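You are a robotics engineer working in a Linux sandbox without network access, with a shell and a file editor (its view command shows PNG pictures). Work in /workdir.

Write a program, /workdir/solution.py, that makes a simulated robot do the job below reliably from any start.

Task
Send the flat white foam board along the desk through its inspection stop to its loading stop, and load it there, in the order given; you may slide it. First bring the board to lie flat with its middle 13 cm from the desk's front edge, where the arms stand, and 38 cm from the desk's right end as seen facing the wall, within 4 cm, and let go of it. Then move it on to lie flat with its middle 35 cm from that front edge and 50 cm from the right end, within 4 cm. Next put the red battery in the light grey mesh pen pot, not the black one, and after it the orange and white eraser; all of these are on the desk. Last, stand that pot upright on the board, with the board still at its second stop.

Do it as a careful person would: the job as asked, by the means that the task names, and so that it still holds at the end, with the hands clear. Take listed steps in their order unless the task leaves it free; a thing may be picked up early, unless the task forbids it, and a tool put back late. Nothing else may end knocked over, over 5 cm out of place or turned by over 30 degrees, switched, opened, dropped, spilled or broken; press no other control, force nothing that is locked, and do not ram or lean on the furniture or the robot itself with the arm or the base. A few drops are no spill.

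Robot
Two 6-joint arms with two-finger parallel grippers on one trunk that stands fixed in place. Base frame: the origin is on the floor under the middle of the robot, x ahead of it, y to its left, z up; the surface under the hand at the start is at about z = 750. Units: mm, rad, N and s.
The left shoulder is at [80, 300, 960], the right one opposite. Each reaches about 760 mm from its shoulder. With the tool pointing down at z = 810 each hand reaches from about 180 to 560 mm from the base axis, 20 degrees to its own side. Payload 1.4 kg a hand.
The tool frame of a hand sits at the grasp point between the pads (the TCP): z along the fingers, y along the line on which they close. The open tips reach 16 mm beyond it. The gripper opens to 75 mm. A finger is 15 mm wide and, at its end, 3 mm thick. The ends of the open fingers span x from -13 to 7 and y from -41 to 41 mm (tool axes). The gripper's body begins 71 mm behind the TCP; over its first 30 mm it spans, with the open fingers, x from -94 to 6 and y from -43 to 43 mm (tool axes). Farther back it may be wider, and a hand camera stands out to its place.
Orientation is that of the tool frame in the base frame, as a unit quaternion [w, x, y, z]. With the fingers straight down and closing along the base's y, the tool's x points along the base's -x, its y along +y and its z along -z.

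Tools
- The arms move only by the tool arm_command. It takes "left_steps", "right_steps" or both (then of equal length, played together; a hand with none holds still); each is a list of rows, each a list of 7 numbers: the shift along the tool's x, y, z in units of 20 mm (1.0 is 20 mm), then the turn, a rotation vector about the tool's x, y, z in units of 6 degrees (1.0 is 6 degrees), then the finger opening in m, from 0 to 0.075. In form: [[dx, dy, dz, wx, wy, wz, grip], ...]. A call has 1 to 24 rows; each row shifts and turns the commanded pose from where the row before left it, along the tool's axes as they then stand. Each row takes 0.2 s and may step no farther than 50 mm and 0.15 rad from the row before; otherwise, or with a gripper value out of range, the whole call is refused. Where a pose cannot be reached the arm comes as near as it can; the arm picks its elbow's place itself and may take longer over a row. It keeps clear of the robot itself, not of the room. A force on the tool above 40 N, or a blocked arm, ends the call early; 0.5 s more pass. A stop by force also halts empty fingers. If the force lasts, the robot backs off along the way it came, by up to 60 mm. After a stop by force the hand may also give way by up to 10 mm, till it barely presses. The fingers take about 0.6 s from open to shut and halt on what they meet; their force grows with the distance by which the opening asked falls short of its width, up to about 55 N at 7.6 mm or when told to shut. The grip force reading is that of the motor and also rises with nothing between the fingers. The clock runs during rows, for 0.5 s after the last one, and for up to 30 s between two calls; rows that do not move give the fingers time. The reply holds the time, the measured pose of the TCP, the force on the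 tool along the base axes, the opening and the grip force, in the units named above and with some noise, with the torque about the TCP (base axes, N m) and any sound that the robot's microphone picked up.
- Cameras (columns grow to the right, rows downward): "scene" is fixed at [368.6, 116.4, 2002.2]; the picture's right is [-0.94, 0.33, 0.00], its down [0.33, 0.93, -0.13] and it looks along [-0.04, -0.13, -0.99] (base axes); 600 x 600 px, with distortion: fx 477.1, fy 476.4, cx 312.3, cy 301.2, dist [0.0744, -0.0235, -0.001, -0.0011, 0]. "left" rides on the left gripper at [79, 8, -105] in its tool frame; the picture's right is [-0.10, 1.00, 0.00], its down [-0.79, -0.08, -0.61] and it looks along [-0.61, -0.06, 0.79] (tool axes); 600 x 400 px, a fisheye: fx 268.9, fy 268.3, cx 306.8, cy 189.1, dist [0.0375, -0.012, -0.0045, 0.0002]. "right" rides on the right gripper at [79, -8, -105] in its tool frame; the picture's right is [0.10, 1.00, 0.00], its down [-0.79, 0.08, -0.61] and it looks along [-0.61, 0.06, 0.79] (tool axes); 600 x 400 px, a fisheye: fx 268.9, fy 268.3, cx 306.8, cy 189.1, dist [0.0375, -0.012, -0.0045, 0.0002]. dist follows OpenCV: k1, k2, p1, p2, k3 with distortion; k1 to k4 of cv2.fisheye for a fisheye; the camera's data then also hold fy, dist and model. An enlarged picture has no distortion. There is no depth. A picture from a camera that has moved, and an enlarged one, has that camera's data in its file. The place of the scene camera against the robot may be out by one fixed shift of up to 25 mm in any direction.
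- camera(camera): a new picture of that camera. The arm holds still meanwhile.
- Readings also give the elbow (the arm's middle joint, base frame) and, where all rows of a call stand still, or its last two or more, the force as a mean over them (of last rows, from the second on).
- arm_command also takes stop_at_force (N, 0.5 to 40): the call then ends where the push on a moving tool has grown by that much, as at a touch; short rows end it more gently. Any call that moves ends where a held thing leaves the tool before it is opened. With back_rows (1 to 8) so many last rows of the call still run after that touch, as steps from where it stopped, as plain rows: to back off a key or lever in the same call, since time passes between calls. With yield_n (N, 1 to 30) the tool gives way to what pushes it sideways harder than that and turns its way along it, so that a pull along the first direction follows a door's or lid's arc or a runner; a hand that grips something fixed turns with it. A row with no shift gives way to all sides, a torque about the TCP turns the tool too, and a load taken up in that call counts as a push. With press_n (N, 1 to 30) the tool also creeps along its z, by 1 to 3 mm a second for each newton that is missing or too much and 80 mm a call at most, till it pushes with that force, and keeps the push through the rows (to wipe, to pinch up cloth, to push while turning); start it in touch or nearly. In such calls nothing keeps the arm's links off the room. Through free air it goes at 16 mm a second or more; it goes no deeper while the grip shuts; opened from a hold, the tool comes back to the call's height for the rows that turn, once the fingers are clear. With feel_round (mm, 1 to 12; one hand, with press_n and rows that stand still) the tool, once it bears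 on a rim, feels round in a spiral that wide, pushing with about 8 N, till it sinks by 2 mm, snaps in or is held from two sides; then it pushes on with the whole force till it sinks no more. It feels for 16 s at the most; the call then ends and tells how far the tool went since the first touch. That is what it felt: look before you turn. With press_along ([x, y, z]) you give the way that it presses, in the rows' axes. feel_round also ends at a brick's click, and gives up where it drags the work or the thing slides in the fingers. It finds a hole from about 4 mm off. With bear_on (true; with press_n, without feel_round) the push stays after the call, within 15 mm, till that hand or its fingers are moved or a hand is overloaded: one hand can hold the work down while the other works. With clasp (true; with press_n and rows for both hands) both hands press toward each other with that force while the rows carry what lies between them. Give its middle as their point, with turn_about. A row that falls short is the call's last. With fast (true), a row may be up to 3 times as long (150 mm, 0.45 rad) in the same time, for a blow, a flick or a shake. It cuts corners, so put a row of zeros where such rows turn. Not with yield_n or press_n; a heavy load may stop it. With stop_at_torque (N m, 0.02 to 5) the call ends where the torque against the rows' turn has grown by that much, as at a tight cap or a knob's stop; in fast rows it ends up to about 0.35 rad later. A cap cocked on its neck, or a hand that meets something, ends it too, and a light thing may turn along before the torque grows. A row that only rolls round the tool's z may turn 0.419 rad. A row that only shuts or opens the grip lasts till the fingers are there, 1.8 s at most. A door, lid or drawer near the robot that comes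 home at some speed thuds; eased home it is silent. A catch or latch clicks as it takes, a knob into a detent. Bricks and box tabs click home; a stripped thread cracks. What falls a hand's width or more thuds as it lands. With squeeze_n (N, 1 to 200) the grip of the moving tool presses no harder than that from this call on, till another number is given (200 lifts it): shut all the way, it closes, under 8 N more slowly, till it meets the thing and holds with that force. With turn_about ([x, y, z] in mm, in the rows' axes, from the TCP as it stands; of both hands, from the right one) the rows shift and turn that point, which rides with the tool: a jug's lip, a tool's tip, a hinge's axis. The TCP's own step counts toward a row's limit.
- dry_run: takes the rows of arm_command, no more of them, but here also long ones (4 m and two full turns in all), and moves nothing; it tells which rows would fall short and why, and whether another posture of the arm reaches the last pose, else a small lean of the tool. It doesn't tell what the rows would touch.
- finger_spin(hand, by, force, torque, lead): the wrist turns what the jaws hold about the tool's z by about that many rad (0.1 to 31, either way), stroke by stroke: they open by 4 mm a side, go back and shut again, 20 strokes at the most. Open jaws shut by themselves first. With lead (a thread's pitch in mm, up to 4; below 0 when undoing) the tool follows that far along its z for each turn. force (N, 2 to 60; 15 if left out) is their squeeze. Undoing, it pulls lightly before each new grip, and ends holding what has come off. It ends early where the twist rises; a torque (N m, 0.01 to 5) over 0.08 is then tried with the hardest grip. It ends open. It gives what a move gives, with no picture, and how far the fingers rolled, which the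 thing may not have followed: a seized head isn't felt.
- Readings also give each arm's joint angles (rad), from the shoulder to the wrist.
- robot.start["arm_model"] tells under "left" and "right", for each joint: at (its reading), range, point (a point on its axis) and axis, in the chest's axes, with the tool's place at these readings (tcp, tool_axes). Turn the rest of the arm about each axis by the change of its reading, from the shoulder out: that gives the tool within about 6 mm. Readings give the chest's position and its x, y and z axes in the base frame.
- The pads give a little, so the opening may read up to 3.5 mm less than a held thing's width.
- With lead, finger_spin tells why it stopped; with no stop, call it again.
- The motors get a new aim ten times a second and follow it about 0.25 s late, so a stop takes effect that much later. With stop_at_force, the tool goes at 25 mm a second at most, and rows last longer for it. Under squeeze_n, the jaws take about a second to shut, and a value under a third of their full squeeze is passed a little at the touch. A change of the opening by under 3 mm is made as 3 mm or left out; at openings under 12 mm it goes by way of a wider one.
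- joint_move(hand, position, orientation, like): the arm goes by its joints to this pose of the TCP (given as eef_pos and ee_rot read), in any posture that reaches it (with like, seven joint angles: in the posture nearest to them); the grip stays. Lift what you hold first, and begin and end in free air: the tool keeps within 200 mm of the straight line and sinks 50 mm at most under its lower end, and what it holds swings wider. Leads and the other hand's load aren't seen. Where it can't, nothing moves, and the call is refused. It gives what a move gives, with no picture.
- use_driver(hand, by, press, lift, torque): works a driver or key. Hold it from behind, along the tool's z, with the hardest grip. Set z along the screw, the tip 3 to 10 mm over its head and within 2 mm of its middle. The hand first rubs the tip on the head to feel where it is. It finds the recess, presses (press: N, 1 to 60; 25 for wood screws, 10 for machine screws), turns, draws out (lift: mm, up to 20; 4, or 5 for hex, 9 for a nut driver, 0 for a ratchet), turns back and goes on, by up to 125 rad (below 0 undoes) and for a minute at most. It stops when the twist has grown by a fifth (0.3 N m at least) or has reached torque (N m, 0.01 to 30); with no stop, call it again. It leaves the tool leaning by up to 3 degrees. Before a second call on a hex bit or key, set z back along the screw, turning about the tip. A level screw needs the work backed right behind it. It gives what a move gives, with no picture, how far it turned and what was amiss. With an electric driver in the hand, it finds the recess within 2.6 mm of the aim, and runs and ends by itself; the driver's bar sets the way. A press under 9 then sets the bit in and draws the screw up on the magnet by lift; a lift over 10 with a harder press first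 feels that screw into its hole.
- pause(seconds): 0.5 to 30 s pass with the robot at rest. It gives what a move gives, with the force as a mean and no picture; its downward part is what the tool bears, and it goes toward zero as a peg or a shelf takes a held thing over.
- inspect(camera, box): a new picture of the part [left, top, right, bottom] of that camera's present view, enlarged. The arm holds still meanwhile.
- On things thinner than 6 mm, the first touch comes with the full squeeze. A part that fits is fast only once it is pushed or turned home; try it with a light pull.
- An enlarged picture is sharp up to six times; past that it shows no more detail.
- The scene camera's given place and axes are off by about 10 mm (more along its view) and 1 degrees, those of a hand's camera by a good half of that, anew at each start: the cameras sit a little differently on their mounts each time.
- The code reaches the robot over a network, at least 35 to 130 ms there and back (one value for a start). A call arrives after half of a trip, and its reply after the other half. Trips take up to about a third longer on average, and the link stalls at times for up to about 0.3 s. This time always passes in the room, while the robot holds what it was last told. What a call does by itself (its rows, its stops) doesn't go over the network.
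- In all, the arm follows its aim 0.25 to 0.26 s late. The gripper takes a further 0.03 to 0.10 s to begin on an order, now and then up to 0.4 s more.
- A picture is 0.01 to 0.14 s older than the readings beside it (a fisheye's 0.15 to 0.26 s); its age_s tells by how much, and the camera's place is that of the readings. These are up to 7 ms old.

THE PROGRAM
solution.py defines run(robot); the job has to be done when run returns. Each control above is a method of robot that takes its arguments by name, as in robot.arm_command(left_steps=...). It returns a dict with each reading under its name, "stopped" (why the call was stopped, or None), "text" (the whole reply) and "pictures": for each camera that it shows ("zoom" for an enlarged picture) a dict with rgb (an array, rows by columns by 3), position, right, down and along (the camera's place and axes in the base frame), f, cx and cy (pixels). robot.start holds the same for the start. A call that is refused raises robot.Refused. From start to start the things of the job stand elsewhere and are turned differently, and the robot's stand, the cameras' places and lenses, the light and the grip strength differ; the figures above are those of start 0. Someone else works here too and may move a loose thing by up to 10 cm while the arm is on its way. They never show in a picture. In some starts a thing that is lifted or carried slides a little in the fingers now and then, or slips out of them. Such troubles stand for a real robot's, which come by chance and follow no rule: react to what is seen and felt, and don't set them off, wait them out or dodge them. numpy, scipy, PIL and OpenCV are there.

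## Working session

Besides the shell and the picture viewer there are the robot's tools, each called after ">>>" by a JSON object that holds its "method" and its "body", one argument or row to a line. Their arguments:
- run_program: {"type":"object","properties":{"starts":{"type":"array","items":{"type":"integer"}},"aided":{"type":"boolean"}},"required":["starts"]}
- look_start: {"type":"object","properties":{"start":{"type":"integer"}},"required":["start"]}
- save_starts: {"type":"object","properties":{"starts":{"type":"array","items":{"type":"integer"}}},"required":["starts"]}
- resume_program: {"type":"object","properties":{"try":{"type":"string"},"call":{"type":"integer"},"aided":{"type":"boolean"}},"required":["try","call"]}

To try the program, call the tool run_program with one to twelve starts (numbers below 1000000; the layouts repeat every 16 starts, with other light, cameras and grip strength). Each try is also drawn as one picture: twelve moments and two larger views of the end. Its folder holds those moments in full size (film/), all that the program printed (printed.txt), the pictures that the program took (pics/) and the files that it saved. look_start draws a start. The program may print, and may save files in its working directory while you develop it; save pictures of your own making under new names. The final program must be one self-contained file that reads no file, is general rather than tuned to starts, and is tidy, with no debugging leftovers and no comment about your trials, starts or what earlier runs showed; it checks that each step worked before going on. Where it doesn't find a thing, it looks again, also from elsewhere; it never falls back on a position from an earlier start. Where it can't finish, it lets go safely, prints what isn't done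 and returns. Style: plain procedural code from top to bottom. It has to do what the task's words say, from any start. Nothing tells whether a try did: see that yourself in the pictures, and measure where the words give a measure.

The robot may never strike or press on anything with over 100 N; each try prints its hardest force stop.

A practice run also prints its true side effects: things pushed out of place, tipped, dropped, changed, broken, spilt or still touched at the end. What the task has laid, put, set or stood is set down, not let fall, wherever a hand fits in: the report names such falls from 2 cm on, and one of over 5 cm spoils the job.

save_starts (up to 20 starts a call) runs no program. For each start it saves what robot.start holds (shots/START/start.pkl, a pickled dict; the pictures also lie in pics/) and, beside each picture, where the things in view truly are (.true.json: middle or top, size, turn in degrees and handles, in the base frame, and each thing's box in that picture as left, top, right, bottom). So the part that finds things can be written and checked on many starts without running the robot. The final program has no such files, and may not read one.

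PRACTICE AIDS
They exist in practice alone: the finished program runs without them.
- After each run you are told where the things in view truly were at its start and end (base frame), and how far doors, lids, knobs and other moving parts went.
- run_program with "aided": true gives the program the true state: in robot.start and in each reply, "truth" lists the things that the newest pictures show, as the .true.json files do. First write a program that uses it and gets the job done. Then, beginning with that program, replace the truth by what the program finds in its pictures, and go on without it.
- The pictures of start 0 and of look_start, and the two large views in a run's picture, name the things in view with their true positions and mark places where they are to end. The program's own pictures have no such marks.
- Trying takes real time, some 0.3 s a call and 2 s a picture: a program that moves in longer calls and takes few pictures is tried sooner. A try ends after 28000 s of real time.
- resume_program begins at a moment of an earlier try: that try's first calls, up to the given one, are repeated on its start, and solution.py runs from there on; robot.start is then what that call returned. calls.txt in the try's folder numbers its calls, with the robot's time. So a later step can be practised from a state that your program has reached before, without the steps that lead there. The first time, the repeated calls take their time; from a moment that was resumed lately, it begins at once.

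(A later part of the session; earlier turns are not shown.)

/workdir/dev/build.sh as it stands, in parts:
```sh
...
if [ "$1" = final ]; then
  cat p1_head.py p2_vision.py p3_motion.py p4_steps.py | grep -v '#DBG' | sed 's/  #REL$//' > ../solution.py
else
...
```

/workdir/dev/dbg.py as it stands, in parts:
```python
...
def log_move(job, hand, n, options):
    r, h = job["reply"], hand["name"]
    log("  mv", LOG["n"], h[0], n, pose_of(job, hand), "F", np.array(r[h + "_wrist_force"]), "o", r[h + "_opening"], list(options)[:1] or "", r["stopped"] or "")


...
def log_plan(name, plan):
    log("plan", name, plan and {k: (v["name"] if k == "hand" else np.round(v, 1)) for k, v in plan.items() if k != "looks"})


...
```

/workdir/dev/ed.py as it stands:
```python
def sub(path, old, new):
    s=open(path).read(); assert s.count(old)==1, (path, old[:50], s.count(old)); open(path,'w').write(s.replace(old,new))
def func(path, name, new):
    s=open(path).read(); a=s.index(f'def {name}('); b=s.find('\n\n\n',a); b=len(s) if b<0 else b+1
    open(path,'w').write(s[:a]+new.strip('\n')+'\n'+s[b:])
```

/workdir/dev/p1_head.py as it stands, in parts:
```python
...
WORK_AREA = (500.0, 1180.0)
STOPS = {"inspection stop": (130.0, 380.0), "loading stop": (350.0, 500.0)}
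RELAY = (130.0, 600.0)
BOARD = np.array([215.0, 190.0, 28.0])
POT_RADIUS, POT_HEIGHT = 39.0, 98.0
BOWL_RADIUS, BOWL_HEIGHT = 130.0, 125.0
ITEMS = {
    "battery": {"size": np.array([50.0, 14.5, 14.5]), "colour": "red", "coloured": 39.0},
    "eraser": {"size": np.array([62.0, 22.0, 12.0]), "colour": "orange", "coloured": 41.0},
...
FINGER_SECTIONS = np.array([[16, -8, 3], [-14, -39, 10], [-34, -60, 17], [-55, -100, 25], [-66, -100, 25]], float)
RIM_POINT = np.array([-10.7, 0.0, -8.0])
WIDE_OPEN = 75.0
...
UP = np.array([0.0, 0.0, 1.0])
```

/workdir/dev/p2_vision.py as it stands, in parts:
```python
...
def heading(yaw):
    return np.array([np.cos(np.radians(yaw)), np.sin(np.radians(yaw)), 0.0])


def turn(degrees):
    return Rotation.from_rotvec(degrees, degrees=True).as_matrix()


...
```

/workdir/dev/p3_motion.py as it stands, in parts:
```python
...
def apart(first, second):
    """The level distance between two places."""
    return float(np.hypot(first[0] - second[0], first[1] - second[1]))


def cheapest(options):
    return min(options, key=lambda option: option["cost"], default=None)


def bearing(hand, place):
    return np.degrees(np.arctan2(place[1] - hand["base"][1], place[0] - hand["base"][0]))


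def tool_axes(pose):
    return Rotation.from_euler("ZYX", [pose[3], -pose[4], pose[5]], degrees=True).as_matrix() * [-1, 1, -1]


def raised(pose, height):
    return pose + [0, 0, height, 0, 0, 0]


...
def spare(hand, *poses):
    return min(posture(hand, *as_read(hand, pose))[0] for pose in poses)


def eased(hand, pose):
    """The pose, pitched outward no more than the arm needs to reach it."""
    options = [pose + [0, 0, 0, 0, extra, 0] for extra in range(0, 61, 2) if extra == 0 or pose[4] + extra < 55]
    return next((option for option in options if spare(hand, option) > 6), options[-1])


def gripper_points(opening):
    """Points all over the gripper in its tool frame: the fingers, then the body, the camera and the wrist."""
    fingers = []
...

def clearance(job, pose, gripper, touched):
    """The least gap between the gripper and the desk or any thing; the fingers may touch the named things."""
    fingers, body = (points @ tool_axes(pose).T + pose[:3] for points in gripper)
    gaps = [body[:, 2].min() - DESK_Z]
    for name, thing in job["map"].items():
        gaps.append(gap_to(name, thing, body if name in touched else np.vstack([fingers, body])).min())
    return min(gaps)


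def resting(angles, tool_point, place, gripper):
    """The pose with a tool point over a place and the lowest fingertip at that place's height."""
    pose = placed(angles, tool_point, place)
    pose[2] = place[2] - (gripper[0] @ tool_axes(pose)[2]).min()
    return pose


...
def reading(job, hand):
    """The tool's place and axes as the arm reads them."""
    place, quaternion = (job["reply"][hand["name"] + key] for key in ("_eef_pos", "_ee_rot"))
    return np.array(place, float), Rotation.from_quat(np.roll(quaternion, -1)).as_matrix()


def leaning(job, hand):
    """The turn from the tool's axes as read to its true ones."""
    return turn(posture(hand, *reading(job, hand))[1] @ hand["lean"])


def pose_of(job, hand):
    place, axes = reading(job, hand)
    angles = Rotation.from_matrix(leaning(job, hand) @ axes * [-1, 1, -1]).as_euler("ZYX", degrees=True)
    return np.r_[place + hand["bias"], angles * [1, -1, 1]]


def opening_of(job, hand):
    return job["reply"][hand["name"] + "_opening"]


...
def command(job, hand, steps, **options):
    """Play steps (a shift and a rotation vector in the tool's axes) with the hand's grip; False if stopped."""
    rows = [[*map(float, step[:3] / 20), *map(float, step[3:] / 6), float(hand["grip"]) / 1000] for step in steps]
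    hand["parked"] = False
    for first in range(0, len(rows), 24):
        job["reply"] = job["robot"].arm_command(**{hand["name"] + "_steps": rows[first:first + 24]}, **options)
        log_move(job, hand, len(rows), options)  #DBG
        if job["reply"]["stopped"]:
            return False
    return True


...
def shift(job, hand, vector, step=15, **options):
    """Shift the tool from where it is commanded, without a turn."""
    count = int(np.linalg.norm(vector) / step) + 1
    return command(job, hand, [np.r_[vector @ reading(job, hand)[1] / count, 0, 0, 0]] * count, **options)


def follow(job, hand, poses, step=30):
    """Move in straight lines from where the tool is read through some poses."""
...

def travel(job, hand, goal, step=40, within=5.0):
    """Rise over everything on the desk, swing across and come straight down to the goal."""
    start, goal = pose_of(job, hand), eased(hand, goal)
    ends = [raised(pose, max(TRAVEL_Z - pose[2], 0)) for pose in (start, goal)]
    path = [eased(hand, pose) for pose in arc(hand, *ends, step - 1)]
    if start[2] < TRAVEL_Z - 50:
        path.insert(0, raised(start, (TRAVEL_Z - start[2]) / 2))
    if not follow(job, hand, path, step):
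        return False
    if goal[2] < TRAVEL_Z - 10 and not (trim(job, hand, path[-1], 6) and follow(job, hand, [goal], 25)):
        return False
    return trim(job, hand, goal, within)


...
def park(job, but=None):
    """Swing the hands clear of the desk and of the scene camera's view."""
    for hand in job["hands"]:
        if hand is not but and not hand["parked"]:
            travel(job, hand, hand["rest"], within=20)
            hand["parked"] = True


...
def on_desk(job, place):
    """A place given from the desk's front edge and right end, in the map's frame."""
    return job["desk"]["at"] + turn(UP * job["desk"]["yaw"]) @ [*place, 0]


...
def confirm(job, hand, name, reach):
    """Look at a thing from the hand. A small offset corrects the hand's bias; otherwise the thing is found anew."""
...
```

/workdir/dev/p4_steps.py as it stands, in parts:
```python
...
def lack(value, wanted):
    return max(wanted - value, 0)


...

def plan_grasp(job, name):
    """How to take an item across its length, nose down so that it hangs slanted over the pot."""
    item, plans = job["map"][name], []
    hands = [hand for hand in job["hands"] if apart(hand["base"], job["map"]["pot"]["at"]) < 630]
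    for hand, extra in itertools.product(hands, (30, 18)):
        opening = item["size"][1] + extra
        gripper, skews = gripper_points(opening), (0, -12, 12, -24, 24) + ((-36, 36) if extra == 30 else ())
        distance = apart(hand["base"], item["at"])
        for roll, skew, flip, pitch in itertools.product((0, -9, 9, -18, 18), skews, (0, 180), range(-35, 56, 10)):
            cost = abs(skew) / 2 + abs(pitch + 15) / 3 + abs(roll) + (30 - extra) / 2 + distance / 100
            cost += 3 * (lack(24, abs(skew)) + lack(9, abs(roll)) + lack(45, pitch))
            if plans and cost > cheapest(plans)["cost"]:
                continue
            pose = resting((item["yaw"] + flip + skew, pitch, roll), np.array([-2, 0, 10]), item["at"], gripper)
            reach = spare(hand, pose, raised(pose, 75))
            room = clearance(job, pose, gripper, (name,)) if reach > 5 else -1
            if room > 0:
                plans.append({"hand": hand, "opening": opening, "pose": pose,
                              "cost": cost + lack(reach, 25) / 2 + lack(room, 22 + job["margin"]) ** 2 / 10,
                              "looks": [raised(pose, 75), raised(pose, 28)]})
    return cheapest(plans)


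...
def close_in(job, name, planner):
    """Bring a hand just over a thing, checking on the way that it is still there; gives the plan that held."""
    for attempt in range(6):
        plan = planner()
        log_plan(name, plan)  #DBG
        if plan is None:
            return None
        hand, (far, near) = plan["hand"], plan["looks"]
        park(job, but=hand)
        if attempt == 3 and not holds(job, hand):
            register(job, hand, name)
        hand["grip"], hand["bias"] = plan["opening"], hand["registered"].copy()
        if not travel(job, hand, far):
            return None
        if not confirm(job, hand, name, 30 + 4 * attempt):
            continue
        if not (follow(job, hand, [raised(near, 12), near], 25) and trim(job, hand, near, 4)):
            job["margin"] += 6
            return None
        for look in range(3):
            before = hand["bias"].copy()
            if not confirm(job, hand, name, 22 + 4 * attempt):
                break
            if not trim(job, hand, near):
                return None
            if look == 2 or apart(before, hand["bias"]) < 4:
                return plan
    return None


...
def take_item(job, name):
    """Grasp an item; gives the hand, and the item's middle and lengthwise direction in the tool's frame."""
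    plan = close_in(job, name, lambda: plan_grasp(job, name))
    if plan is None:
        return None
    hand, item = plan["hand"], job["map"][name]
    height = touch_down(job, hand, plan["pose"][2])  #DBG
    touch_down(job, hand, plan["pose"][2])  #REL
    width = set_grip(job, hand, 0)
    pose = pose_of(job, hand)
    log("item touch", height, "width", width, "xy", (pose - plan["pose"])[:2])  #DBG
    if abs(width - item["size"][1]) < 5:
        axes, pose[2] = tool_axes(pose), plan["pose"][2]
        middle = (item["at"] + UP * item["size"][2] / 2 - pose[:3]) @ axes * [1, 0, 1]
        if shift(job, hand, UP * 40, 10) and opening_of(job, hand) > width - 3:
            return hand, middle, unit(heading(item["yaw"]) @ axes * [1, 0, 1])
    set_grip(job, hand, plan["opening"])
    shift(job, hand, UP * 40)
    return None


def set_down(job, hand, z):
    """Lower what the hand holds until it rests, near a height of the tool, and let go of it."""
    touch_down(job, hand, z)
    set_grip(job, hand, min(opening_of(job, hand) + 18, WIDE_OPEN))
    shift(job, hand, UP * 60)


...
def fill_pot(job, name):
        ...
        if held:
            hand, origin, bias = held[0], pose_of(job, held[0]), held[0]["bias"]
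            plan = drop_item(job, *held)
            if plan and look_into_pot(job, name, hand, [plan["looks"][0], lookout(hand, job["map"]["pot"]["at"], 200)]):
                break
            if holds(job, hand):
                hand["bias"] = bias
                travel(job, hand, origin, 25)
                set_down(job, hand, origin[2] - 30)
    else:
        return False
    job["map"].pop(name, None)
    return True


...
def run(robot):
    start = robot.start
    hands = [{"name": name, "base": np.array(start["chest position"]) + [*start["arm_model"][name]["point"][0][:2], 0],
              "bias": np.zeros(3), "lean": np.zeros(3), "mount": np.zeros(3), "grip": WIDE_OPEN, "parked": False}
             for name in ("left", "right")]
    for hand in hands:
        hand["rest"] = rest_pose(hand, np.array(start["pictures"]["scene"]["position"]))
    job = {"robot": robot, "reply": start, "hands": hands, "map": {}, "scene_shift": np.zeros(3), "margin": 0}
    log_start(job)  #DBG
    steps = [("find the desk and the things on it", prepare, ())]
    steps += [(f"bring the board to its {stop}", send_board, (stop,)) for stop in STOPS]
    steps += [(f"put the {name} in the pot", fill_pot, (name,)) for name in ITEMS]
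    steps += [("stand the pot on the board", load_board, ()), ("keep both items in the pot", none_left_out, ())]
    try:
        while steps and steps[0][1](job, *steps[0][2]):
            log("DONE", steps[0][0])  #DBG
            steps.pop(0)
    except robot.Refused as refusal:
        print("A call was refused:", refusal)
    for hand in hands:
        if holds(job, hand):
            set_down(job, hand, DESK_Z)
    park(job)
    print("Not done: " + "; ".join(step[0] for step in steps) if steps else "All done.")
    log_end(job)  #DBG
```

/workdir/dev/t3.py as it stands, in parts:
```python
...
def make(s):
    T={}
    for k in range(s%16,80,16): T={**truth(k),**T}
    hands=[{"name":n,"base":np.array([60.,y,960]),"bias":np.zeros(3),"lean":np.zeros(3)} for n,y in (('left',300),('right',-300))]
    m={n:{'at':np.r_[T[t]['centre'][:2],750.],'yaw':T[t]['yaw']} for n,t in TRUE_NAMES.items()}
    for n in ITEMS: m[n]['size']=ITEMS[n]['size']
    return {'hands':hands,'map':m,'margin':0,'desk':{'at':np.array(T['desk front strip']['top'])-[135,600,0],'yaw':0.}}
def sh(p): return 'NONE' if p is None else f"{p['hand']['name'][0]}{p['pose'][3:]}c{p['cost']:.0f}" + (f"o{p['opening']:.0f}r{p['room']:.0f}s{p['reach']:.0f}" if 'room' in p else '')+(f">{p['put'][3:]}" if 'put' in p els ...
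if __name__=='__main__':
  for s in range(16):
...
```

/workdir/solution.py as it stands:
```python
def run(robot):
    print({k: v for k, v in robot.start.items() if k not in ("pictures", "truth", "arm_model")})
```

```bash
cd /workdir/dev; python - <<'E'
from ed import *
sub('p1_head.py','''BOWL_RADIUS, BOWL_HEIGHT = 130.0, 125.0
''','''BOWL_RADIUS, BOWL_HEIGHT = 130.0, 125.0
BOWL_WALL = ((0, 20, 45, 70, 95), (75, 98, 115, 125, BOWL_RADIUS))
''')
sub('p1_head.py','''RIM_POINT =''','''CAMERA = np.array([79.0, 0.0, -105.0])
RIM_POINT =''')
sub('p3_motion.py','''def raised(pose, height):''','''def angles_of(axes):
    return Rotation.from_matrix(axes * [-1, 1, -1]).as_euler("ZYX", degrees=True) * [1, -1, 1]


def raised(pose, height):''')
func('p3_motion.py','eased','''
def eased(hand, pose):
    """The pose with the fingers swung outward from the arm's base, no more than the arm needs to reach it."""
    axis, options = np.cross(heading(bearing(hand, pose)), UP), [pose]
    while spare(hand, options[-1]) < 8 and tool_axes(options[-1])[2, 2] < -0.57:
        options.append(np.r_[pose[:3], angles_of(turn(2 * axis) @ tool_axes(options[-1]))])
    return max(options, key=lambda option: spare(hand, option))
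''')
func('p3_motion.py','gap_to','''
def gap_to(name, thing, points, sideways=False):
    """The distance of each point from a thing, negative inside it; only sideways is there room under the bowl's rim."""
    local = points - thing["at"]
    if name == "pot":
        aside, height = np.hypot(local[:, 0], local[:, 1]) - POT_RADIUS, POT_HEIGHT
    elif name == "bowl":
        radius = np.interp(local[:, 2], *BOWL_WALL) if sideways else BOWL_RADIUS
        aside, height = np.hypot(local[:, 0], local[:, 1]) - radius, BOWL_HEIGHT
    else:
        size = BOARD if name == "board" else thing["size"]
        aside, height = (np.abs(local @ turn(UP * thing["yaw"])) - size / 2)[:, :2].max(1), size[2]
    return np.maximum(aside, local[:, 2] - height)
''')
sub('p3_motion.py','def clearance(job, pose, gripper, touched):','def clearance(job, pose, gripper, touched, sideways=False):')
sub('p3_motion.py','np.vstack([fingers, body])).min())','np.vstack([fingers, body]), sideways).min())')
func('p3_motion.py','pose_of','''
def pose_of(job, hand):
    place, axes = reading(job, hand)
    return np.r_[place + hand["bias"], angles_of(leaning(job, hand) @ axes)]
''')
sub('p3_motion.py','''with the hand's grip; False if stopped."""''','''with the hand's grip; False if cut short."""''')
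sub('p3_motion.py','''        if job["reply"]["stopped"]:
''','''        if job["reply"]["stopped"] or "out of reach" in job["reply"]["text"]:
''')
sub('p3_motion.py','''def travel(job, hand, goal, step=40, within=5.0):
    """Rise over everything on the desk, swing across and come straight down to the goal."""
''','''def back_out(job, hand):
    """Leave a place by the way that the hand came in, where it can't simply rise."""
    if hand["way_out"]:
        follow(job, hand, hand["way_out"], 20)
        hand["way_out"] = []


def travel(job, hand, goal, step=40, within=5.0):
    """Rise over everything on the desk, swing across and come straight down to the goal."""
    back_out(job, hand)
''')
sub('p3_motion.py','''            travel(job, hand, hand["rest"], within=20)
            hand["parked"] = True
''','''            hand["parked"] = any(travel(job, hand, hand["rest"], within=20) for _ in range(2))
''')
func('p4_steps.py','plan_grasp','''
def way_in(job, hand, name, pose, gripper):
    """Where to come down, with its cost, for a first look at an item: over it, or aside if that is too tight."""
    options = []
    for offset in [np.zeros(3)] + [size * heading(angle) for size in (20, 40, 60) for angle in range(0, 360, 30)]:
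        far = raised(pose, 75) + [*offset, 0, 0, 0]
        sight = (job["map"][name]["at"] - far[:3]) @ tool_axes(far) - CAMERA
        slant = np.degrees(np.arctan2(-sight[0], sight[2]))
        cost = np.linalg.norm(offset) / 8 + (lack(25, slant) + lack(slant, 8) if offset.any() else 0)
        if options and cost > cheapest(options)["cost"]:
            continue
        reach, room = spare(hand, far), clearance(job, far, gripper, (name,))
        passage = clearance(job, (far + raised(pose, 40)) / 2, gripper, (name,), True)
        if reach > 5 and room > 10 and passage > 3:
            cost += lack(reach, 15) / 2 + (lack(room, 28 + job["margin"]) ** 2 + lack(passage, 15) ** 2) / 10
            options.append({"pose": far, "cost": cost})
    return cheapest(options)


def plan_grasp(job, name):
    """How to take an item across its length, nose down so that it hangs slanted over the pot."""
    item, plan = job["map"][name], {"cost": np.inf}
    hands = [hand for hand in job["hands"] if apart(hand["base"], job["map"]["pot"]["at"]) < 630]
    for hand, extra in itertools.product(hands, (30, 18)):
        opening = item["size"][1] + extra
        gripper, skews = gripper_points(opening), (0, -12, 12, -24, 24) + ((-36, 36) if extra == 30 else ())
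        distance = apart(hand["base"], item["at"])
        for roll, skew, flip, pitch in itertools.product((0, -9, 9, -18, 18), skews, (0, 180), range(-35, 56, 10)):
            cost = abs(skew) / 2 + abs(pitch + 15) / 3 + abs(roll) + (30 - extra) / 2 + distance / 100
            cost += 3 * (lack(24, abs(skew)) + lack(9, abs(roll)) + lack(45, pitch))
            if cost > plan["cost"]:
                continue
            pose = resting((item["yaw"] + flip + skew, pitch, roll), np.array([-2, 0, 10]), item["at"], gripper)
            ends = (pose, raised(pose, 40))
            reach = spare(hand, *ends)
            room = min(clearance(job, end, gripper, (name,), True) for end in ends) if reach > 5 else -1
            cost += lack(reach, 25) / 2 + lack(room, 22 + job["margin"]) ** 2 / 10
            far = room > 0 and cost < plan["cost"] and way_in(job, hand, name, pose, gripper)
            if far and cost + far["cost"] < plan["cost"]:
                plan = {"hand": hand, "opening": opening, "pose": pose, "cost": cost + far["cost"],
                        "room": room, "reach": reach, "aside": (far["pose"] - pose)[:2], "farcost": far["cost"],  #DBG
                        "looks": [far["pose"], raised(pose, 28)], "way_out": [far["pose"]]}
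    return plan if "pose" in plan else None
''')
sub('p4_steps.py','''        if not travel(job, hand, far):
            return None
        if not confirm(job, hand, name, 30 + 4 * attempt):
            continue
''','''        if not travel(job, hand, far):
            job["margin"] += 6
            return None
        if not confirm(job, hand, name, 30 + 4 * attempt):
            continue
        hand["way_out"] = plan.get("way_out", [])
''')
sub('p4_steps.py','''        if shift(job, hand, UP * 40, 10) and opening_of(job, hand) > width - 3:
            return''','''        if shift(job, hand, UP * 40, 10) and opening_of(job, hand) > width - 3:
            back_out(job, hand)
            return''')
sub('p4_steps.py','''set_down(job, hand, origin[2] - 30)''','''set_down(job, hand, origin[2] - 75)''')
sub('p4_steps.py','''              "bias": np.zeros(3), "lean": np.zeros(3), "mount": np.zeros(3), "grip": WIDE_OPEN, "parked": False}
             for name in ("left", "right")]''','''              "bias": np.zeros(3), "lean": np.zeros(3), "mount": np.zeros(3), "grip": WIDE_OPEN,
              "parked": False, "way_out": []} for name in ("left", "right")]''')
sub('dbg.py','''r["stopped"] or "")''','''r["stopped"] or "", *["REACH " + v for k, v in r.items() if "out of reach" in k])''')
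sub('dbg.py','''if k != "looks"}''','''if k not in ("looks", "way_out")}''')
sub('t3.py','''s{p['reach']:.0f}"''','''s{p['reach']:.0f}a{p['aside']}f{p['farcost']:.0f}"''')
E
sh build.sh; OMP_NUM_THREADS=1 python t3.py | cut -c1-230; cat an.py; python - <<'E'
import pickle
s=pickle.load(open('/workdir/shots/0/start.pkl','rb')); print(s['arm_model']['left']['range'])
E
```

```text
0 r[-15 10  0]c3 r[19 26 0]c3 l[ 75 -15  0]c4o44r31s121a[0 0]f0 l[-41 28  0]c5 l[ 17 -15  0]c2o52r52s114a[0 0]f0 l[-41 28  0]c5 r[46 30 0]c4>[19 30 0] short0 1.0
1 r[-29 10  0]c2 r[17 32 0]c5 l[ 6 -15  0]c4o44r25s63a[0 0]f0 l[-38 28  0]c5 l[ 80 -15  0]c3o52r47s67a[0 0]f0 l[-38 28  0]c5 r[49 42 0]c10>[17 42 0] short0 1.0
2 r[16 10 0]c3 r[28 32 0]c14 l[38 35 0]c21o44r25s142a[0 0]f0 l[-22  0  0]c21 l[-33 -15  0]c4o52r46s82a[0 0]f0 l[-22 28  0]c5 r[53 48 0]c16>[11 48 0] short0 1.0
3 r[ 6 10 0]c3 r[23 32 0]c9 l[ 30 -15  0]c3o44r56s91a[0 0]f0 l[-23 28  0]c5 l[ 12 -15  0]c3o52r23s96a[0 0]f0 l[-23 28  0]c5 r[52 48 0]c13>[22 48 0] short0 1.0
4 r[-16 10  0]c2 r[23 32 0]c9 l[ 76 -15  0]c3o44r56s105a[0 0]f0 l[-18 28  0]c5 l[ 99 -35 -9]c67o40r7s86a[-20 35]f6 l[-18 22  0]c0 r[47 48 0]c13>[22 48 0] short0 1.3
5 r[17 26 0]c1 r[23 32 0]c9 l[ 60 -15  0]c3o44r56s95a[0 0]f0 l[-15 28  0]c5 l[358 25  0]c17o52r24s91a[0 0]f0 l[-15  8  0]c35 r[34 48 0]c25>[22 48 0] short0 0.9
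6 r[19 26 0]c3 r[23 26 0]c3 l[40 -5 0]c8o44r57s32a[0 0]f0 l[-31 34  0]c12 l[-18 -15  0]c13o52r17s115a[17 10]f2 l[-31 28  0]c5 r[58 36 0]c7>[23 36 0] short0 1.1
7 r[-10 10  0]c3 r[28 32 0]c14 l[137 -15  0]c5o44r50s33a[0 0]f0 l[-17 28  0]c5 l[ 7 -15  0]c3o52r47s101a[0 0]f0 l[-17 28  0]c5 r[61 48 0]c20>[41 48 0] short0 0.9
8 r[17 18 0]c2 r[23 32 0]c9 l[102 -15  0]c5o44r47s25a[0 0]f0 l[-18 28  0]c5 l[349 15  0]c14o52r20s121a[0 0]f0 l[-18 40  0]c29 r[29 48 0]c16>[22 48 0] short0 1.0
9 r[-20 10  0]c0 r[19 26 0]c3 l[-79 -15  0]c2o44r24s86a[0 0]f0 l[-21 28  0]c5 l[110 -25  0]c6o52r39s25a[0 0]f0 l[-21 22  0]c0 r[53 36 0]c7>[19 36 0] short0 1.1
10 r[-3 10 0]c2 r[23 32 0]c9 l[ 24 -15  0]c3o44r40s94a[0 0]f0 l[-16 28  0]c5 l[-98 -15  0]c4o52r47s92a[0 0]f0 l[-16 28  0]c5 r[31 48 0]c24>[22 48 0] short0 0.9
11 r[27 26 0]c0 r[28 32 0]c3 l[15 35 0]c21o44r29s96a[0 0]f0 l[-32  0  0]c21 l[252 -25  0]c19o52r18s80a[-10 -17]f4 l[-32 22  0]c0 r[60 42 0]c10>[28 42 0] short0 1.2
12 r[27 26 0]c3 r[28 32 0]c3 l[342 -15  0]c2o44r23s113a[0 0]f0 l[-17 28  0]c5 l[-46 -5  0]c7o52r20s135a[0 0]f0 l[-17 40  0]c9 l[-17 48  0]c13>[-32 48  0] short0 1.0
13 r[-3 10 0]c4 r[28 32 0]c14 l[ 94 -15 -9]c16o44r21s88a[-10 17]f2 l[-3 28 0]c5 l[348 -15  0]c4o52r21s86a[0 0]f1 l[-3 28 0]c5 l[-3 48 0]c38>[-45 48  0] short0 0.9
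14 r[ 9 18 0]c3 r[17 32 0]c5 l[-20 45 -9]c37o44r17s114a[0 0]f1 l[-23 16  0]c19 r[138 -15  0]c5o52r49s26a[0 0]f0 r[42 40 0]c9 r[42 42 0]c10>[17 42 0] short0 1.1
15 r[-17 10  0]c1 r[19 26 0]c3 l[293 -15  0]c5o44r18s33a[0 0]f0 l[-39 28  0]c5 l[ 4 -15  0]c2o52r52s113a[0 0]f0 l[-39 28  0]c5 r[45 30 0]c4>[19 30 0] short0 1.1
# anomalies per run
import sys,re,glob,numpy as np
for run in sum((sorted(glob.glob('../runs/'+p)) for p in sys.argv[1:]),[]):
    L=open(run+'/log.txt').read().splitlines(); ev=[]; pos={}; stop1=None; plans=0; tilt=0; F=0; phase=0; touches=[]; corner=None; potz=[]
    for l in L:
        m=re.search(r'^ *\S+ desk .*\[(\S+), (\S+), 750.0\]$',l)
        if m: corner=np.array([float(m[1])-135,float(m[2])-600])
        m=re.search(r'TRUE \d+ (.*?) (\[.*?\]) -> (\[.*?\]) tilt (\S+)',l)
        if m:
            a,b=np.array(eval(m[2])),np.array(eval(m[3])); pos[m[1]]=b
            if m[1]=='water bowl' or (m[1]=='pen pot' and phase<5 and np.linalg.norm(b-a)<300) or (m[1]=='foam lid' and phase>=3) or (m[1]=='eraser' and phase<4) or (m[1]=='aa battery' and phase<3): ev.append(f"nudge:{m[1][-4:]}{np.linalg.norm(b-a):.0f}")
            if m[1]=='pen pot' and m[4]!='None': tilt=max(tilt,float(m[4]))
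        if 'DONE' in l:
            phase+=1
            if phase==2 and corner is not None and 'foam lid' in pos: stop1=np.hypot(*(pos['foam lid'][:2]-corner-[130,380]))
        if re.search(r'MOVED|blocked|NOTE|plan \w+ None|stopped',l): ev.append(re.sub(r'\s+',' ',re.sub(r' F \[.*stopped',' stopped',l.strip())).replace('.0','')[:75])
        if ' plan ' in l: plans+=1
        m=re.search(r' F \[(.*?)\]',l)
        if m: F=max(F,abs(float(m[1].split()[2])))
        m=re.search(r'(board|item|pot) touch (\S+)|sink (\S+)',l)
        if m: touches.append((m[1] or 's')[0]+str(round(float(m[2] or m[3]))))
    print(run[8:],'done',phase,'plans',plans,'stop1',stop1 and round(stop1),'tilt',round(tilt),'Fz',round(F),' '.join(touches),ev or '')
[[-2.58309, 3.01942], [-1.53589, 2.05949], [0.0, 0.0], [0.03491, 3.05433], [-1.53589, 1.53589], [0.03491, 3.10669], [-2.05949, 2.05949]]
```

```bash
cd /workdir/dev; cat > t9.py <<'E'
exec(open('t3.py').read().split("if __name__")[0])
job=make(4); job['map']['board']['at']=on_desk(job,STOPS['loading stop']); del job['map']['battery']; item=job['map']['eraser']; hand=job['hands'][0]
res=[]
for opening in (52,40):
  g=gripper_points(opening)
  for roll,skew,flip,pitch in itertools.product((0,-9,9,-18,18,-27,27),(0,-12,12,-24,24,-36,36),(0,180),range(-35,56,10)):
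    pose=resting((item['yaw']+flip+skew,pitch,roll),np.array([-2,0,10]),item['at'],g)
    r=spare(hand,pose,raised(pose,40))
    if r<0: continue
    out=[]
    for h in (0,20,40):
        p=raised(pose,h); P=np.vstack(g); W=P@tool_axes(p).T+p[:3]
        gaps={n:gap_to(n,t,W,True) for n,t in job['map'].items() if n!='eraser'}
        n=min(gaps,key=lambda n:gaps[n].min()); out.append((round(gaps[n].min()),n,P[gaps[n].argmin()].round(),round(W[gaps[n].argmin()][2]-750)))
    res.append((min(clearance(job,raised(pose,h),g,('eraser',),True) for h in (0,40)),opening,roll,skew,flip,pitch,round(r),out))
for roll in (0,9,18,27):
  for r in sorted([r for r in res if abs(r[2])==roll],key=lambda r:-r[0])[:5]: print(round(r[0]),*r[1:7],str(r[7]).replace('array','').replace(' ','').replace('.',''))
E
OMP_NUM_THREADS=1 python t9.py
```

```text
6 40 0 36 0 -35 62 [(14,'bowl',([6,-45,-59]),69),(9,'bowl',([6,-44,-51]),83),(6,'bowl',([6,-41,-44]),97)]
2 52 0 36 0 -35 62 [(10,'bowl',([6,-51,-59]),69),(5,'bowl',([6,-50,-51]),83),(2,'bowl',([6,-47,-44]),97)]
1 40 0 36 0 -25 55 [(6,'bowl',([6,-45,-59]),73),(2,'bowl',([6,-45,-59]),93),(1,'bowl',([6,-44,-51]),107)]
-3 40 0 24 0 -35 44 [(3,'bowl',([6,-45,-59]),69),(-1,'bowl',([6,-45,-59]),89),(-3,'bowl',([6,-44,-51]),103)]
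-4 52 0 36 0 -25 55 [(1,'bowl',([6,-51,-59]),73),(-3,'bowl',([6,-51,-59]),93),(-4,'bowl',([6,-50,-51]),107)]
14 40 -9 36 0 -35 42 [(22,'bowl',([6,-44,-51]),71),(18,'bowl',([6,-41,-44]),84),(14,'bowl',([6,-28,-6]),73)]
9 40 -9 36 0 -25 41 [(14,'bowl',([6,-44,-51]),75),(10,'bowl',([6,-44,-51]),95),(9,'bowl',([6,-35,-29]),94)]
8 52 -9 36 0 -35 42 [(17,'bowl',([6,-50,-51]),72),(13,'bowl',([6,-41,-29]),73),(8,'bowl',([6,-34,-6]),74)]
7 40 -9 24 0 -35 86 [(12,'bowl',([6,-44,-51]),71),(8,'bowl',([6,-44,-51]),91),(7,'bowl',([6,-38,-36]),98)]
4 52 -9 36 0 -25 41 [(9,'bowl',([6,-50,-51]),77),(6,'bowl',([6,-50,-51]),97),(4,'bowl',([6,-41,-29]),96)]
14 40 -18 36 0 -25 28 [(23,'bowl',([6,-41,-44]),75),(19,'bowl',([6,-33,-21]),74),(14,'bowl',([6,-26,1]),73)]
12 40 -18 36 0 -15 30 [(16,'bowl',([6,-44,-51]),85),(14,'bowl',([6,-41,-44]),97),(12,'bowl',([6,-33,-21]),94)]
12 40 -18 24 0 -35 68 [(22,'bowl',([6,-41,-44]),72),(18,'bowl',([6,-35,-29]),79),(13,'bowl',([6,-26,1]),74)]
12 40 -18 36 0 -35 23 [(29,'bowl',([6,-38,-36]),66),(22,'bowl',([6,-26,1]),54),(14,'bowl',([6,-25,9]),67)]
12 40 -18 24 0 -25 69 [(17,'bowl',([6,-44,-51]),82),(13,'bowl',([6,-41,-44]),95),(12,'bowl',([6,-33,-21]),94)]
14 40 -27 12 0 -5 104 [(19,'pot',([100,22,-105]),117),(17,'bowl',([6,-38,-36]),95),(14,'bowl',([-5,-25,9]),68)]
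14 40 -27 12 0 -15 101 [(20,'bowl',([6,-44,-51]),91),(17,'bowl',([6,-38,-36]),95),(14,'bowl',([6,-25,9]),71)]
14 40 -27 36 0 -25 16 [(30,'bowl',([6,-35,-29]),66),(22,'bowl',([6,-23,16]),45),(14,'bowl',([6,-23,16]),65)]
13 40 -27 12 0 -25 98 [(21,'bowl',([6,-44,-51]),87),(18,'bowl',([6,-38,-36]),93),(13,'bowl',([6,-25,9]),72)]
13 40 -27 36 0 -15 23 [(25,'bowl',([6,-38,-36]),75),(20,'bowl',([6,-28,-6]),65),(13,'bowl',([6,-25,9]),71)]
```

```bash
cd /workdir/dev; sed -i 's/MOVED|blocked|NOTE|plan/MOVED|blocked|REACH|NOTE|plan/; s/re.sub(r. F \\\[.\*stopped.,. stopped.,l.strip())/re.sub(r" F \\[.*(stopped|REACH)",r" \\1",l.strip())/' an.py; grep -n "REACH" an.py | cut -c1-220; time OMP_NUM_THREADS=1 python t7.py battery,eraser,pot 8
```

```text
16:        if re.search(r'MOVED|blocked|REACH|NOTE|plan \w+ None|stopped',l): ev.append(re.sub(r'\s+',' ',re.sub(r" F \[.*(stopped|REACH)",r" \1",l.strip())).replace('.0','')[:75])
{} {'battery': 128, 'eraser': 128, 'pot': 128}
real	0m57.069s
user	0m57.009s
sys	0m0.044s
```

>>> {"method": "run_program", "body": {
  "starts": [4,20,36,52,68,100,88,14],
  "aided": true
}}

```text
start 4: the program ran to its end; ended at 250 s after 123 calls; force stops 0; side effects: none; picture: runs/023_start4/film.png
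truly, at the start (base frame, mm): foam lid middle [434.0, -406.0, 764.0], turned 6.0 degrees; desk front strip top [415.0, 25.0, 750.0], turned -90.0 degrees; wide desk top top [720.0, -20.0, 750.0], turned -90.0 degrees; aa battery middle [324.0, 275.0, 757.0], turned 76.0 degrees; pen pot top [487.0, 164.0, 754.0], turned -125.0 degrees; eraser middle [550.0, 292.0, 756.0], turned 75.0 degrees; pen pot middle [487.0, 164.0, 799.0], turned -125.0 degrees; sponge middle [650.0, -430.0, 766.0]; water bowl middle [710.0, 290.0, 812.0], turned -90.0 degrees; upholstery brush middle [717.0, -405.0, 770.0], turned -90.0 degrees; white dry wipe middle [690.0, 614.0, 752.0], its own corners [[585.0, 689.0, 751.0], [587.0, 689.0, 752.0], [786.0, 699.0, 751.0], [782.0, 700.0, 751.0]], 52% lying open
truly, at the end (base frame, mm): foam lid middle [637.0, -78.0, 764.0], turned 6.0 degrees; desk front strip top [415.0, 25.0, 750.0], turned -90.0 degrees; wide desk top top [720.0, -20.0, 750.0], turned -90.0 degrees; aa battery middle [660.0, -77.0, 807.0], turned -97.0 degrees; pen pot top [648.0, -78.0, 782.0], turned -146.0 degrees; eraser middle [642.0, -81.0, 793.0], turned -60.0 degrees; pen pot middle [648.0, -78.0, 827.0], turned -146.0 degrees
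truly, parts that move: peg leg turns from 0 (shut) to 11 (open) degrees: -0 at the start, -0 to -0 on the way, -0 at the end; peg leg turns from 0 (shut) to 11 (open) degrees: -0 at the start, -0 to -0 on the way, -0 at the end; peg leg turns from 0 (shut) to 11 (open) degrees: -0 at the start, -0 to -0 on the way, -0 at the end; peg leg turns from 0 (shut) to 11 (open) degrees: -0 at the start, -0 to -0 on the way, -0 at the end; peg leg turns from 0 (shut) to 11 (open) degrees: -0 at the start, -0 to -0 on the way, -0 at the end
All done.
t 249.3 calls 123

start 20: the program ran to its end; ended at 248 s after 125 calls; force stops 0; side effects: none; picture: runs/023_start20/film.png
truly, at the start (base frame, mm): foam lid middle [434.0, -406.0, 764.0], turned 6.0 degrees; desk front strip top [415.0, 25.0, 750.0], turned -90.0 degrees; wide desk top top [720.0, -20.0, 750.0], turned -90.0 degrees; aa battery middle [324.0, 275.0, 757.0], turned 76.0 degrees; pen pot top [487.0, 164.0, 754.0], turned -125.0 degrees; eraser middle [550.0, 292.0, 756.0], turned 75.0 degrees; pen pot middle [487.0, 164.0, 799.0], turned -125.0 degrees; sponge middle [650.0, -430.0, 766.0]; water bowl middle [710.0, 290.0, 812.0], turned -90.0 degrees; upholstery brush middle [717.0, -405.0, 770.0], turned -90.0 degrees; paper scrap middle [751.0, -410.0, 753.0], turned 110.0 degrees; paper scrap middle [775.0, -350.0, 753.0], turned -90.0 degrees; paper scrap middle [775.0, -440.0, 753.0], turned 10.0 degrees; paper scrap middle [810.0, -385.0, 754.0], turned -40.0 degrees; white dry wipe middle [690.0, 614.0, 752.0], its own corners [[585.0, 689.0, 751.0], [587.0, 689.0, 752.0], [786.0, 699.0, 751.0], [782.0, 700.0, 751.0]], 52% lying open
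truly, at the end (base frame, mm): foam lid middle [633.0, -83.0, 764.0], turned 6.0 degrees; desk front strip top [415.0, 25.0, 750.0], turned -90.0 degrees; wide desk top top [720.0, -20.0, 750.0], turned -90.0 degrees; aa battery middle [642.0, -67.0, 789.0], turned 179.0 degrees; pen pot top [643.0, -79.0, 782.0], turned -141.0 degrees; eraser middle [643.0, -86.0, 788.0], turned 1.0 degrees; pen pot middle [643.0, -79.0, 827.0], turned -141.0 degrees
truly, parts that move: peg leg turns from 0 (shut) to 11 (open) degrees: -0 at the start, -0 to -0 on the way, -0 at the end; peg leg turns from 0 (shut) to 11 (open) degrees: -0 at the start, -0 to -0 on the way, -0 at the end; peg leg turns from 0 (shut) to 11 (open) degrees: -0 at the start, -0 to -0 on the way, -0 at the end; peg leg turns from 0 (shut) to 11 (open) degrees: -0 at the start, -0 to -0 on the way, -0 at the end; peg leg turns from 0 (shut) to 11 (open) degrees: -0 at the start, -0 to -0 on the way, -0 at the end
All done.
t 247.4 calls 125

start 36: the program ran to its end; ended at 269 s after 141 calls; force stops 0; side effects: none; picture: runs/023_start36/film.png
truly, at the start (base frame, mm): foam lid middle [434.0, -406.0, 764.0], turned 6.0 degrees; desk front strip top [415.0, 25.0, 750.0], turned -90.0 degrees; wide desk top top [720.0, -20.0, 750.0], turned -90.0 degrees; aa battery middle [324.0, 275.0, 757.0], turned 76.0 degrees; pen pot top [487.0, 164.0, 754.0], turned -125.0 degrees; eraser middle [550.0, 292.0, 756.0], turned 75.0 degrees; pen pot middle [487.0, 164.0, 799.0], turned -125.0 degrees; sponge middle [650.0, -430.0, 766.0]; water bowl middle [710.0, 290.0, 812.0], turned -90.0 degrees; upholstery brush middle [717.0, -405.0, 770.0], turned -90.0 degrees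; paper scrap middle [751.0, -410.0, 753.0], turned 110.0 degrees; paper scrap middle [775.0, -350.0, 753.0], turned -90.0 degrees; paper scrap middle [775.0, -440.0, 753.0], turned 10.0 degrees; paper scrap middle [810.0, -385.0, 754.0], turned -40.0 degrees; white dry wipe middle [690.0, 614.0, 752.0], its own corners [[585.0, 689.0, 751.0], [587.0, 689.0, 752.0], [786.0, 699.0, 751.0], [782.0, 700.0, 751.0]], 52% lying open
truly, at the end (base frame, mm): foam lid middle [635.0, -78.0, 764.0], turned 6.0 degrees; desk front strip top [415.0, 25.0, 750.0], turned -90.0 degrees; wide desk top top [720.0, -20.0, 750.0], turned -90.0 degrees; aa battery middle [632.0, -76.0, 789.0], turned 101.0 degrees; pen pot top [650.0, -73.0, 782.0], turned -153.0 degrees; eraser middle [651.0, -69.0, 793.0], turned -65.0 degrees; pen pot middle [650.0, -73.0, 827.0], turned -153.0 degrees
truly, parts that move: peg leg turns from 0 (shut) to 11 (open) degrees: -0 at the start, -0 to -0 on the way, -0 at the end; peg leg turns from 0 (shut) to 11 (open) degrees: -0 at the start, -0 to -0 on the way, -0 at the end; peg leg turns from 0 (shut) to 11 (open) degrees: -0 at the start, -0 to -0 on the way, -0 at the end; peg leg turns from 0 (shut) to 11 (open) degrees: -0 at the start, -0 to -0 on the way, -0 at the end; peg leg turns from 0 (shut) to 11 (open) degrees: -0 at the start, -0 to -0 on the way, -0 at the end
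All done.
t 268.3 calls 141

start 52: the program ran to its end; ended at 271 s after 142 calls; force stops 0; side effects: none; picture: runs/023_start52/film.png
truly, at the start (base frame, mm): foam lid middle [434.0, -406.0, 764.0], turned 6.0 degrees; desk front strip top [415.0, 25.0, 750.0], turned -90.0 degrees; wide desk top top [720.0, -20.0, 750.0], turned -90.0 degrees; aa battery middle [324.0, 275.0, 757.0], turned 76.0 degrees; pen pot top [487.0, 164.0, 754.0], turned -125.0 degrees; eraser middle [550.0, 292.0, 756.0], turned 75.0 degrees; pen pot middle [487.0, 164.0, 799.0], turned -125.0 degrees; sponge middle [650.0, -430.0, 766.0]; water bowl middle [710.0, 290.0, 812.0], turned -90.0 degrees; upholstery brush middle [717.0, -405.0, 770.0], turned -90.0 degrees; paper scrap middle [751.0, -410.0, 753.0], turned 110.0 degrees; paper scrap middle [775.0, -350.0, 753.0], turned -90.0 degrees; paper scrap middle [775.0, -440.0, 753.0], turned 10.0 degrees; white dry wipe middle [690.0, 614.0, 752.0], its own corners [[585.0, 689.0, 751.0], [587.0, 689.0, 752.0], [786.0, 699.0, 751.0], [782.0, 700.0, 751.0]], 52% lying open
truly, at the end (base frame, mm): foam lid middle [634.0, -85.0, 764.0], turned 6.0 degrees; desk front strip top [415.0, 25.0, 750.0], turned -90.0 degrees; wide desk top top [720.0, -20.0, 750.0], turned -90.0 degrees; aa battery middle [652.0, -69.0, 789.0], turned 149.0 degrees; pen pot top [644.0, -83.0, 782.0], turned -139.0 degrees; eraser middle [642.0, -81.0, 793.0], turned -36.0 degrees; pen pot middle [644.0, -83.0, 827.0], turned -139.0 degrees
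truly, parts that move: peg leg turns from 0 (shut) to 11 (open) degrees: -0 at the start, -0 to -0 on the way, -0 at the end; peg leg turns from 0 (shut) to 11 (open) degrees: -0 at the start, -0 to -0 on the way, -0 at the end; peg leg turns from 0 (shut) to 11 (open) degrees: -0 at the start, -0 to -0 on the way, -0 at the end; peg leg turns from 0 (shut) to 11 (open) degrees: -0 at the start, -0 to -0 on the way, -0 at the end; peg leg turns from 0 (shut) to 11 (open) degrees: -0 at the start, -0 to -0 on the way, -0 at the end
All done.
t 270.2 calls 142

start 68: the program ran to its end; ended at 257 s after 138 calls; force stops 0; side effects: none; picture: runs/023_start68/film.png
truly, at the start (base frame, mm): foam lid middle [434.0, -406.0, 764.0], turned 6.0 degrees; desk front strip top [415.0, 25.0, 750.0], turned -90.0 degrees; wide desk top top [720.0, -20.0, 750.0], turned -90.0 degrees; aa battery middle [324.0, 275.0, 757.0], turned 76.0 degrees; pen pot top [487.0, 164.0, 754.0], turned -125.0 degrees; eraser middle [550.0, 292.0, 756.0], turned 75.0 degrees; pen pot middle [487.0, 164.0, 799.0], turned -125.0 degrees; sponge middle [650.0, -430.0, 766.0]; water bowl middle [710.0, 290.0, 812.0], turned -90.0 degrees; upholstery brush middle [717.0, -405.0, 770.0], turned -90.0 degrees; white dry wipe middle [690.0, 614.0, 752.0], its own corners [[585.0, 689.0, 751.0], [587.0, 689.0, 752.0], [786.0, 699.0, 751.0], [782.0, 700.0, 751.0]], 52% lying open
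truly, at the end (base frame, mm): foam lid middle [635.0, -76.0, 764.0], turned 6.0 degrees; desk front strip top [415.0, 25.0, 750.0], turned -90.0 degrees; aa battery middle [669.0, -92.0, 807.0], turned -82.0 degrees; pen pot top [650.0, -71.0, 782.0], turned -160.0 degrees; eraser middle [658.0, -71.0, 813.0], turned -74.0 degrees; pen pot middle [650.0, -71.0, 827.0], turned -160.0 degrees
truly, parts that move: peg leg turns from 0 (shut) to 11 (open) degrees: -0 at the start, -0 to -0 on the way, -0 at the end; peg leg turns from 0 (shut) to 11 (open) degrees: -0 at the start, -0 to -0 on the way, -0 at the end; peg leg turns from 0 (shut) to 11 (open) degrees: -0 at the start, -0 to -0 on the way, -0 at the end; peg leg turns from 0 (shut) to 11 (open) degrees: -0 at the start, -0 to -0 on the way, -0 at the end; peg leg turns from 0 (shut) to 11 (open) degrees: -0 at the start, -0 to -0 on the way, -0 at the end
All done.
t 255.8 calls 138

start 100: the program ran to its end; ended at 246 s after 133 calls; force stops 0; side effects: none; picture: runs/023_start100/film.png
truly, at the start (base frame, mm): foam lid middle [434.0, -406.0, 764.0], turned 6.0 degrees; desk front strip top [415.0, 25.0, 750.0], turned -90.0 degrees; wide desk top top [720.0, -20.0, 750.0], turned -90.0 degrees; aa battery middle [324.0, 275.0, 757.0], turned 76.0 degrees; pen pot top [487.0, 164.0, 754.0], turned -125.0 degrees; eraser middle [550.0, 292.0, 756.0], turned 75.0 degrees; pen pot middle [487.0, 164.0, 799.0], turned -125.0 degrees; sponge middle [650.0, -430.0, 766.0]; water bowl middle [710.0, 290.0, 812.0], turned -90.0 degrees; upholstery brush middle [717.0, -405.0, 770.0], turned -90.0 degrees; paper scrap middle [751.0, -410.0, 753.0], turned 110.0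 degrees; paper scrap middle [775.0, -350.0, 753.0], turned -90.0 degrees; paper scrap middle [775.0, -440.0, 753.0], turned 10.0 degrees; paper scrap middle [810.0, -385.0, 754.0], turned -40.0 degrees; white dry wipe middle [690.0, 614.0, 752.0], its own corners [[585.0, 689.0, 751.0], [587.0, 689.0, 752.0], [786.0, 699.0, 751.0], [782.0, 700.0, 751.0]], 52% lying open
truly, at the end (base frame, mm): foam lid middle [634.0, -85.0, 764.0], turned 6.0 degrees; desk front strip top [415.0, 25.0, 750.0], turned -90.0 degrees; wide desk top top [720.0, -20.0, 750.0], turned -90.0 degrees; aa battery middle [665.0, -102.0, 807.0], turned 22.0 degrees; pen pot top [644.0, -82.0, 782.0], turned -150.0 degrees; eraser middle [639.0, -77.0, 805.0], turned 132.0 degrees; pen pot middle [644.0, -82.0, 827.0], turned -150.0 degrees
truly, parts that move: peg leg turns from 0 (shut) to 11 (open) degrees: -0 at the start, -0 to -0 on the way, -0 at the end; peg leg turns from 0 (shut) to 11 (open) degrees: -0 at the start, -0 to -0 on the way, -0 at the end; peg leg turns from 0 (shut) to 11 (open) degrees: -0 at the start, -0 to -0 on the way, -0 at the end; peg leg turns from 0 (shut) to 11 (open) degrees: -0 at the start, -0 to -0 on the way, -0 at the end; peg leg turns from 0 (shut) to 11 (open) degrees: -0 at the start, -0 to -0 on the way, -0 at the end
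All done.
t 245.0 calls 133

start 88: the program ran to its end; ended at 236 s after 127 calls; force stops 0; side effects: none; picture: runs/023_start88/film.png
truly, at the start (base frame, mm): foam lid middle [417.0, -363.0, 764.0], turned -164.0 degrees; desk front strip top [415.0, 25.0, 750.0], turned -90.0 degrees; wide desk top top [720.0, -20.0, 750.0], turned -90.0 degrees; aa battery middle [523.0, 445.0, 757.0], turned -78.0 degrees; pen pot top [517.0, 148.0, 754.0], turned -167.0 degrees; eraser middle [395.0, 231.0, 756.0], turned 169.0 degrees; pen pot middle [517.0, 148.0, 799.0], turned -167.0 degrees; sponge middle [650.0, -430.0, 766.0]; water bowl middle [710.0, 290.0, 812.0], turned -90.0 degrees; upholstery brush middle [717.0, -405.0, 770.0], turned -90.0 degrees; paper scrap middle [751.0, -410.0, 753.0], turned 110.0 degrees; paper scrap middle [775.0, -350.0, 753.0], turned -90.0 degrees; paper scrap middle [775.0, -440.0, 753.0], turned 10.0 degrees; paper scrap middle [810.0, -385.0, 754.0], turned -40.0 degrees; white dry wipe middle [690.0, 614.0, 752.0], its own corners [[585.0, 689.0, 751.0], [587.0, 689.0, 752.0], [786.0, 699.0, 751.0], [782.0, 700.0, 751.0]], 52% lying open
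truly, at the end (base frame, mm): foam lid middle [630.0, -83.0, 764.0], turned -164.0 degrees; desk front strip top [415.0, 25.0, 750.0], turned -90.0 degrees; wide desk top top [720.0, -20.0, 750.0], turned -90.0 degrees; aa battery middle [619.0, -76.0, 789.0], turned 98.0 degrees; pen pot top [638.0, -74.0, 782.0], turned 173.0 degrees; eraser middle [641.0, -80.0, 802.0], turned -163.0 degrees; pen pot middle [638.0, -74.0, 827.0], turned 173.0 degrees
truly, parts that move: peg leg turns from 0 (shut) to 11 (open) degrees: -0 at the start, -0 to -0 on the way, -0 at the end; peg leg turns from 0 (shut) to 11 (open) degrees: -0 at the start, -0 to -0 on the way, -0 at the end; peg leg turns from 0 (shut) to 11 (open) degrees: -0 at the start, -0 to -0 on the way, -0 at the end; peg leg turns from 0 (shut) to 11 (open) degrees: -0 at the start, -0 to -0 on the way, -0 at the end
All done.
t 235.6 calls 127

start 14: the program ran to its end; ended at 261 s after 143 calls; force stops 0; side effects: none; picture: runs/023_start14/film.png
truly, at the start (base frame, mm): foam lid middle [371.0, -469.0, 764.0], turned -68.0 degrees; desk front strip top [415.0, -25.0, 750.0], turned -90.0 degrees; wide desk top top [720.0, -70.0, 750.0], turned -90.0 degrees; aa battery middle [498.0, 192.0, 757.0], turned -20.0 degrees; pen pot top [514.0, 103.0, 754.0], turned -35.0 degrees; eraser middle [387.0, 69.0, 756.0], turned -42.0 degrees; pen pot middle [514.0, 103.0, 799.0], turned -35.0 degrees; water bowl middle [710.0, 240.0, 812.0], turned -90.0 degrees; sponge middle [650.0, -480.0, 766.0]; upholstery brush middle [717.0, -455.0, 770.0], turned -90.0 degrees; white dry wipe middle [690.0, 564.0, 752.0], its own corners [[585.0, 639.0, 751.0], [587.0, 639.0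, 752.0], [786.0, 649.0, 751.0], [782.0, 650.0, 751.0]], 52% lying open
truly, at the end (base frame, mm): foam lid middle [641.0, -135.0, 764.0], turned -68.0 degrees; desk front strip top [415.0, -25.0, 750.0], turned -90.0 degrees; wide desk top top [720.0, -70.0, 750.0], turned -90.0 degrees; aa battery middle [654.0, -134.0, 789.0], turned -57.0 degrees; pen pot top [642.0, -135.0, 782.0], turned -48.0 degrees; eraser middle [638.0, -136.0, 798.0], turned -148.0 degrees; pen pot middle [642.0, -135.0, 827.0], turned -48.0 degrees
truly, parts that move: peg leg turns from 0 (shut) to 11 (open) degrees: -0 at the start, -0 to -0 on the way, -0 at the end; peg leg turns from 0 (shut) to 11 (open) degrees: -0 at the start, -0 to -0 on the way, -0 at the end; peg leg turns from 0 (shut) to 11 (open) degrees: -0 at the start, -0 to -0 on the way, -0 at the end; peg leg turns from 0 (shut) to 11 (open) degrees: -0 at the start, -0 to -0 on the way, -0 at the end; peg leg turns from 0 (shut) to 11 (open) degrees: -0 at the start, -0 to -0 on the way, -0 at the end
All done.
t 259.9 calls 143
```

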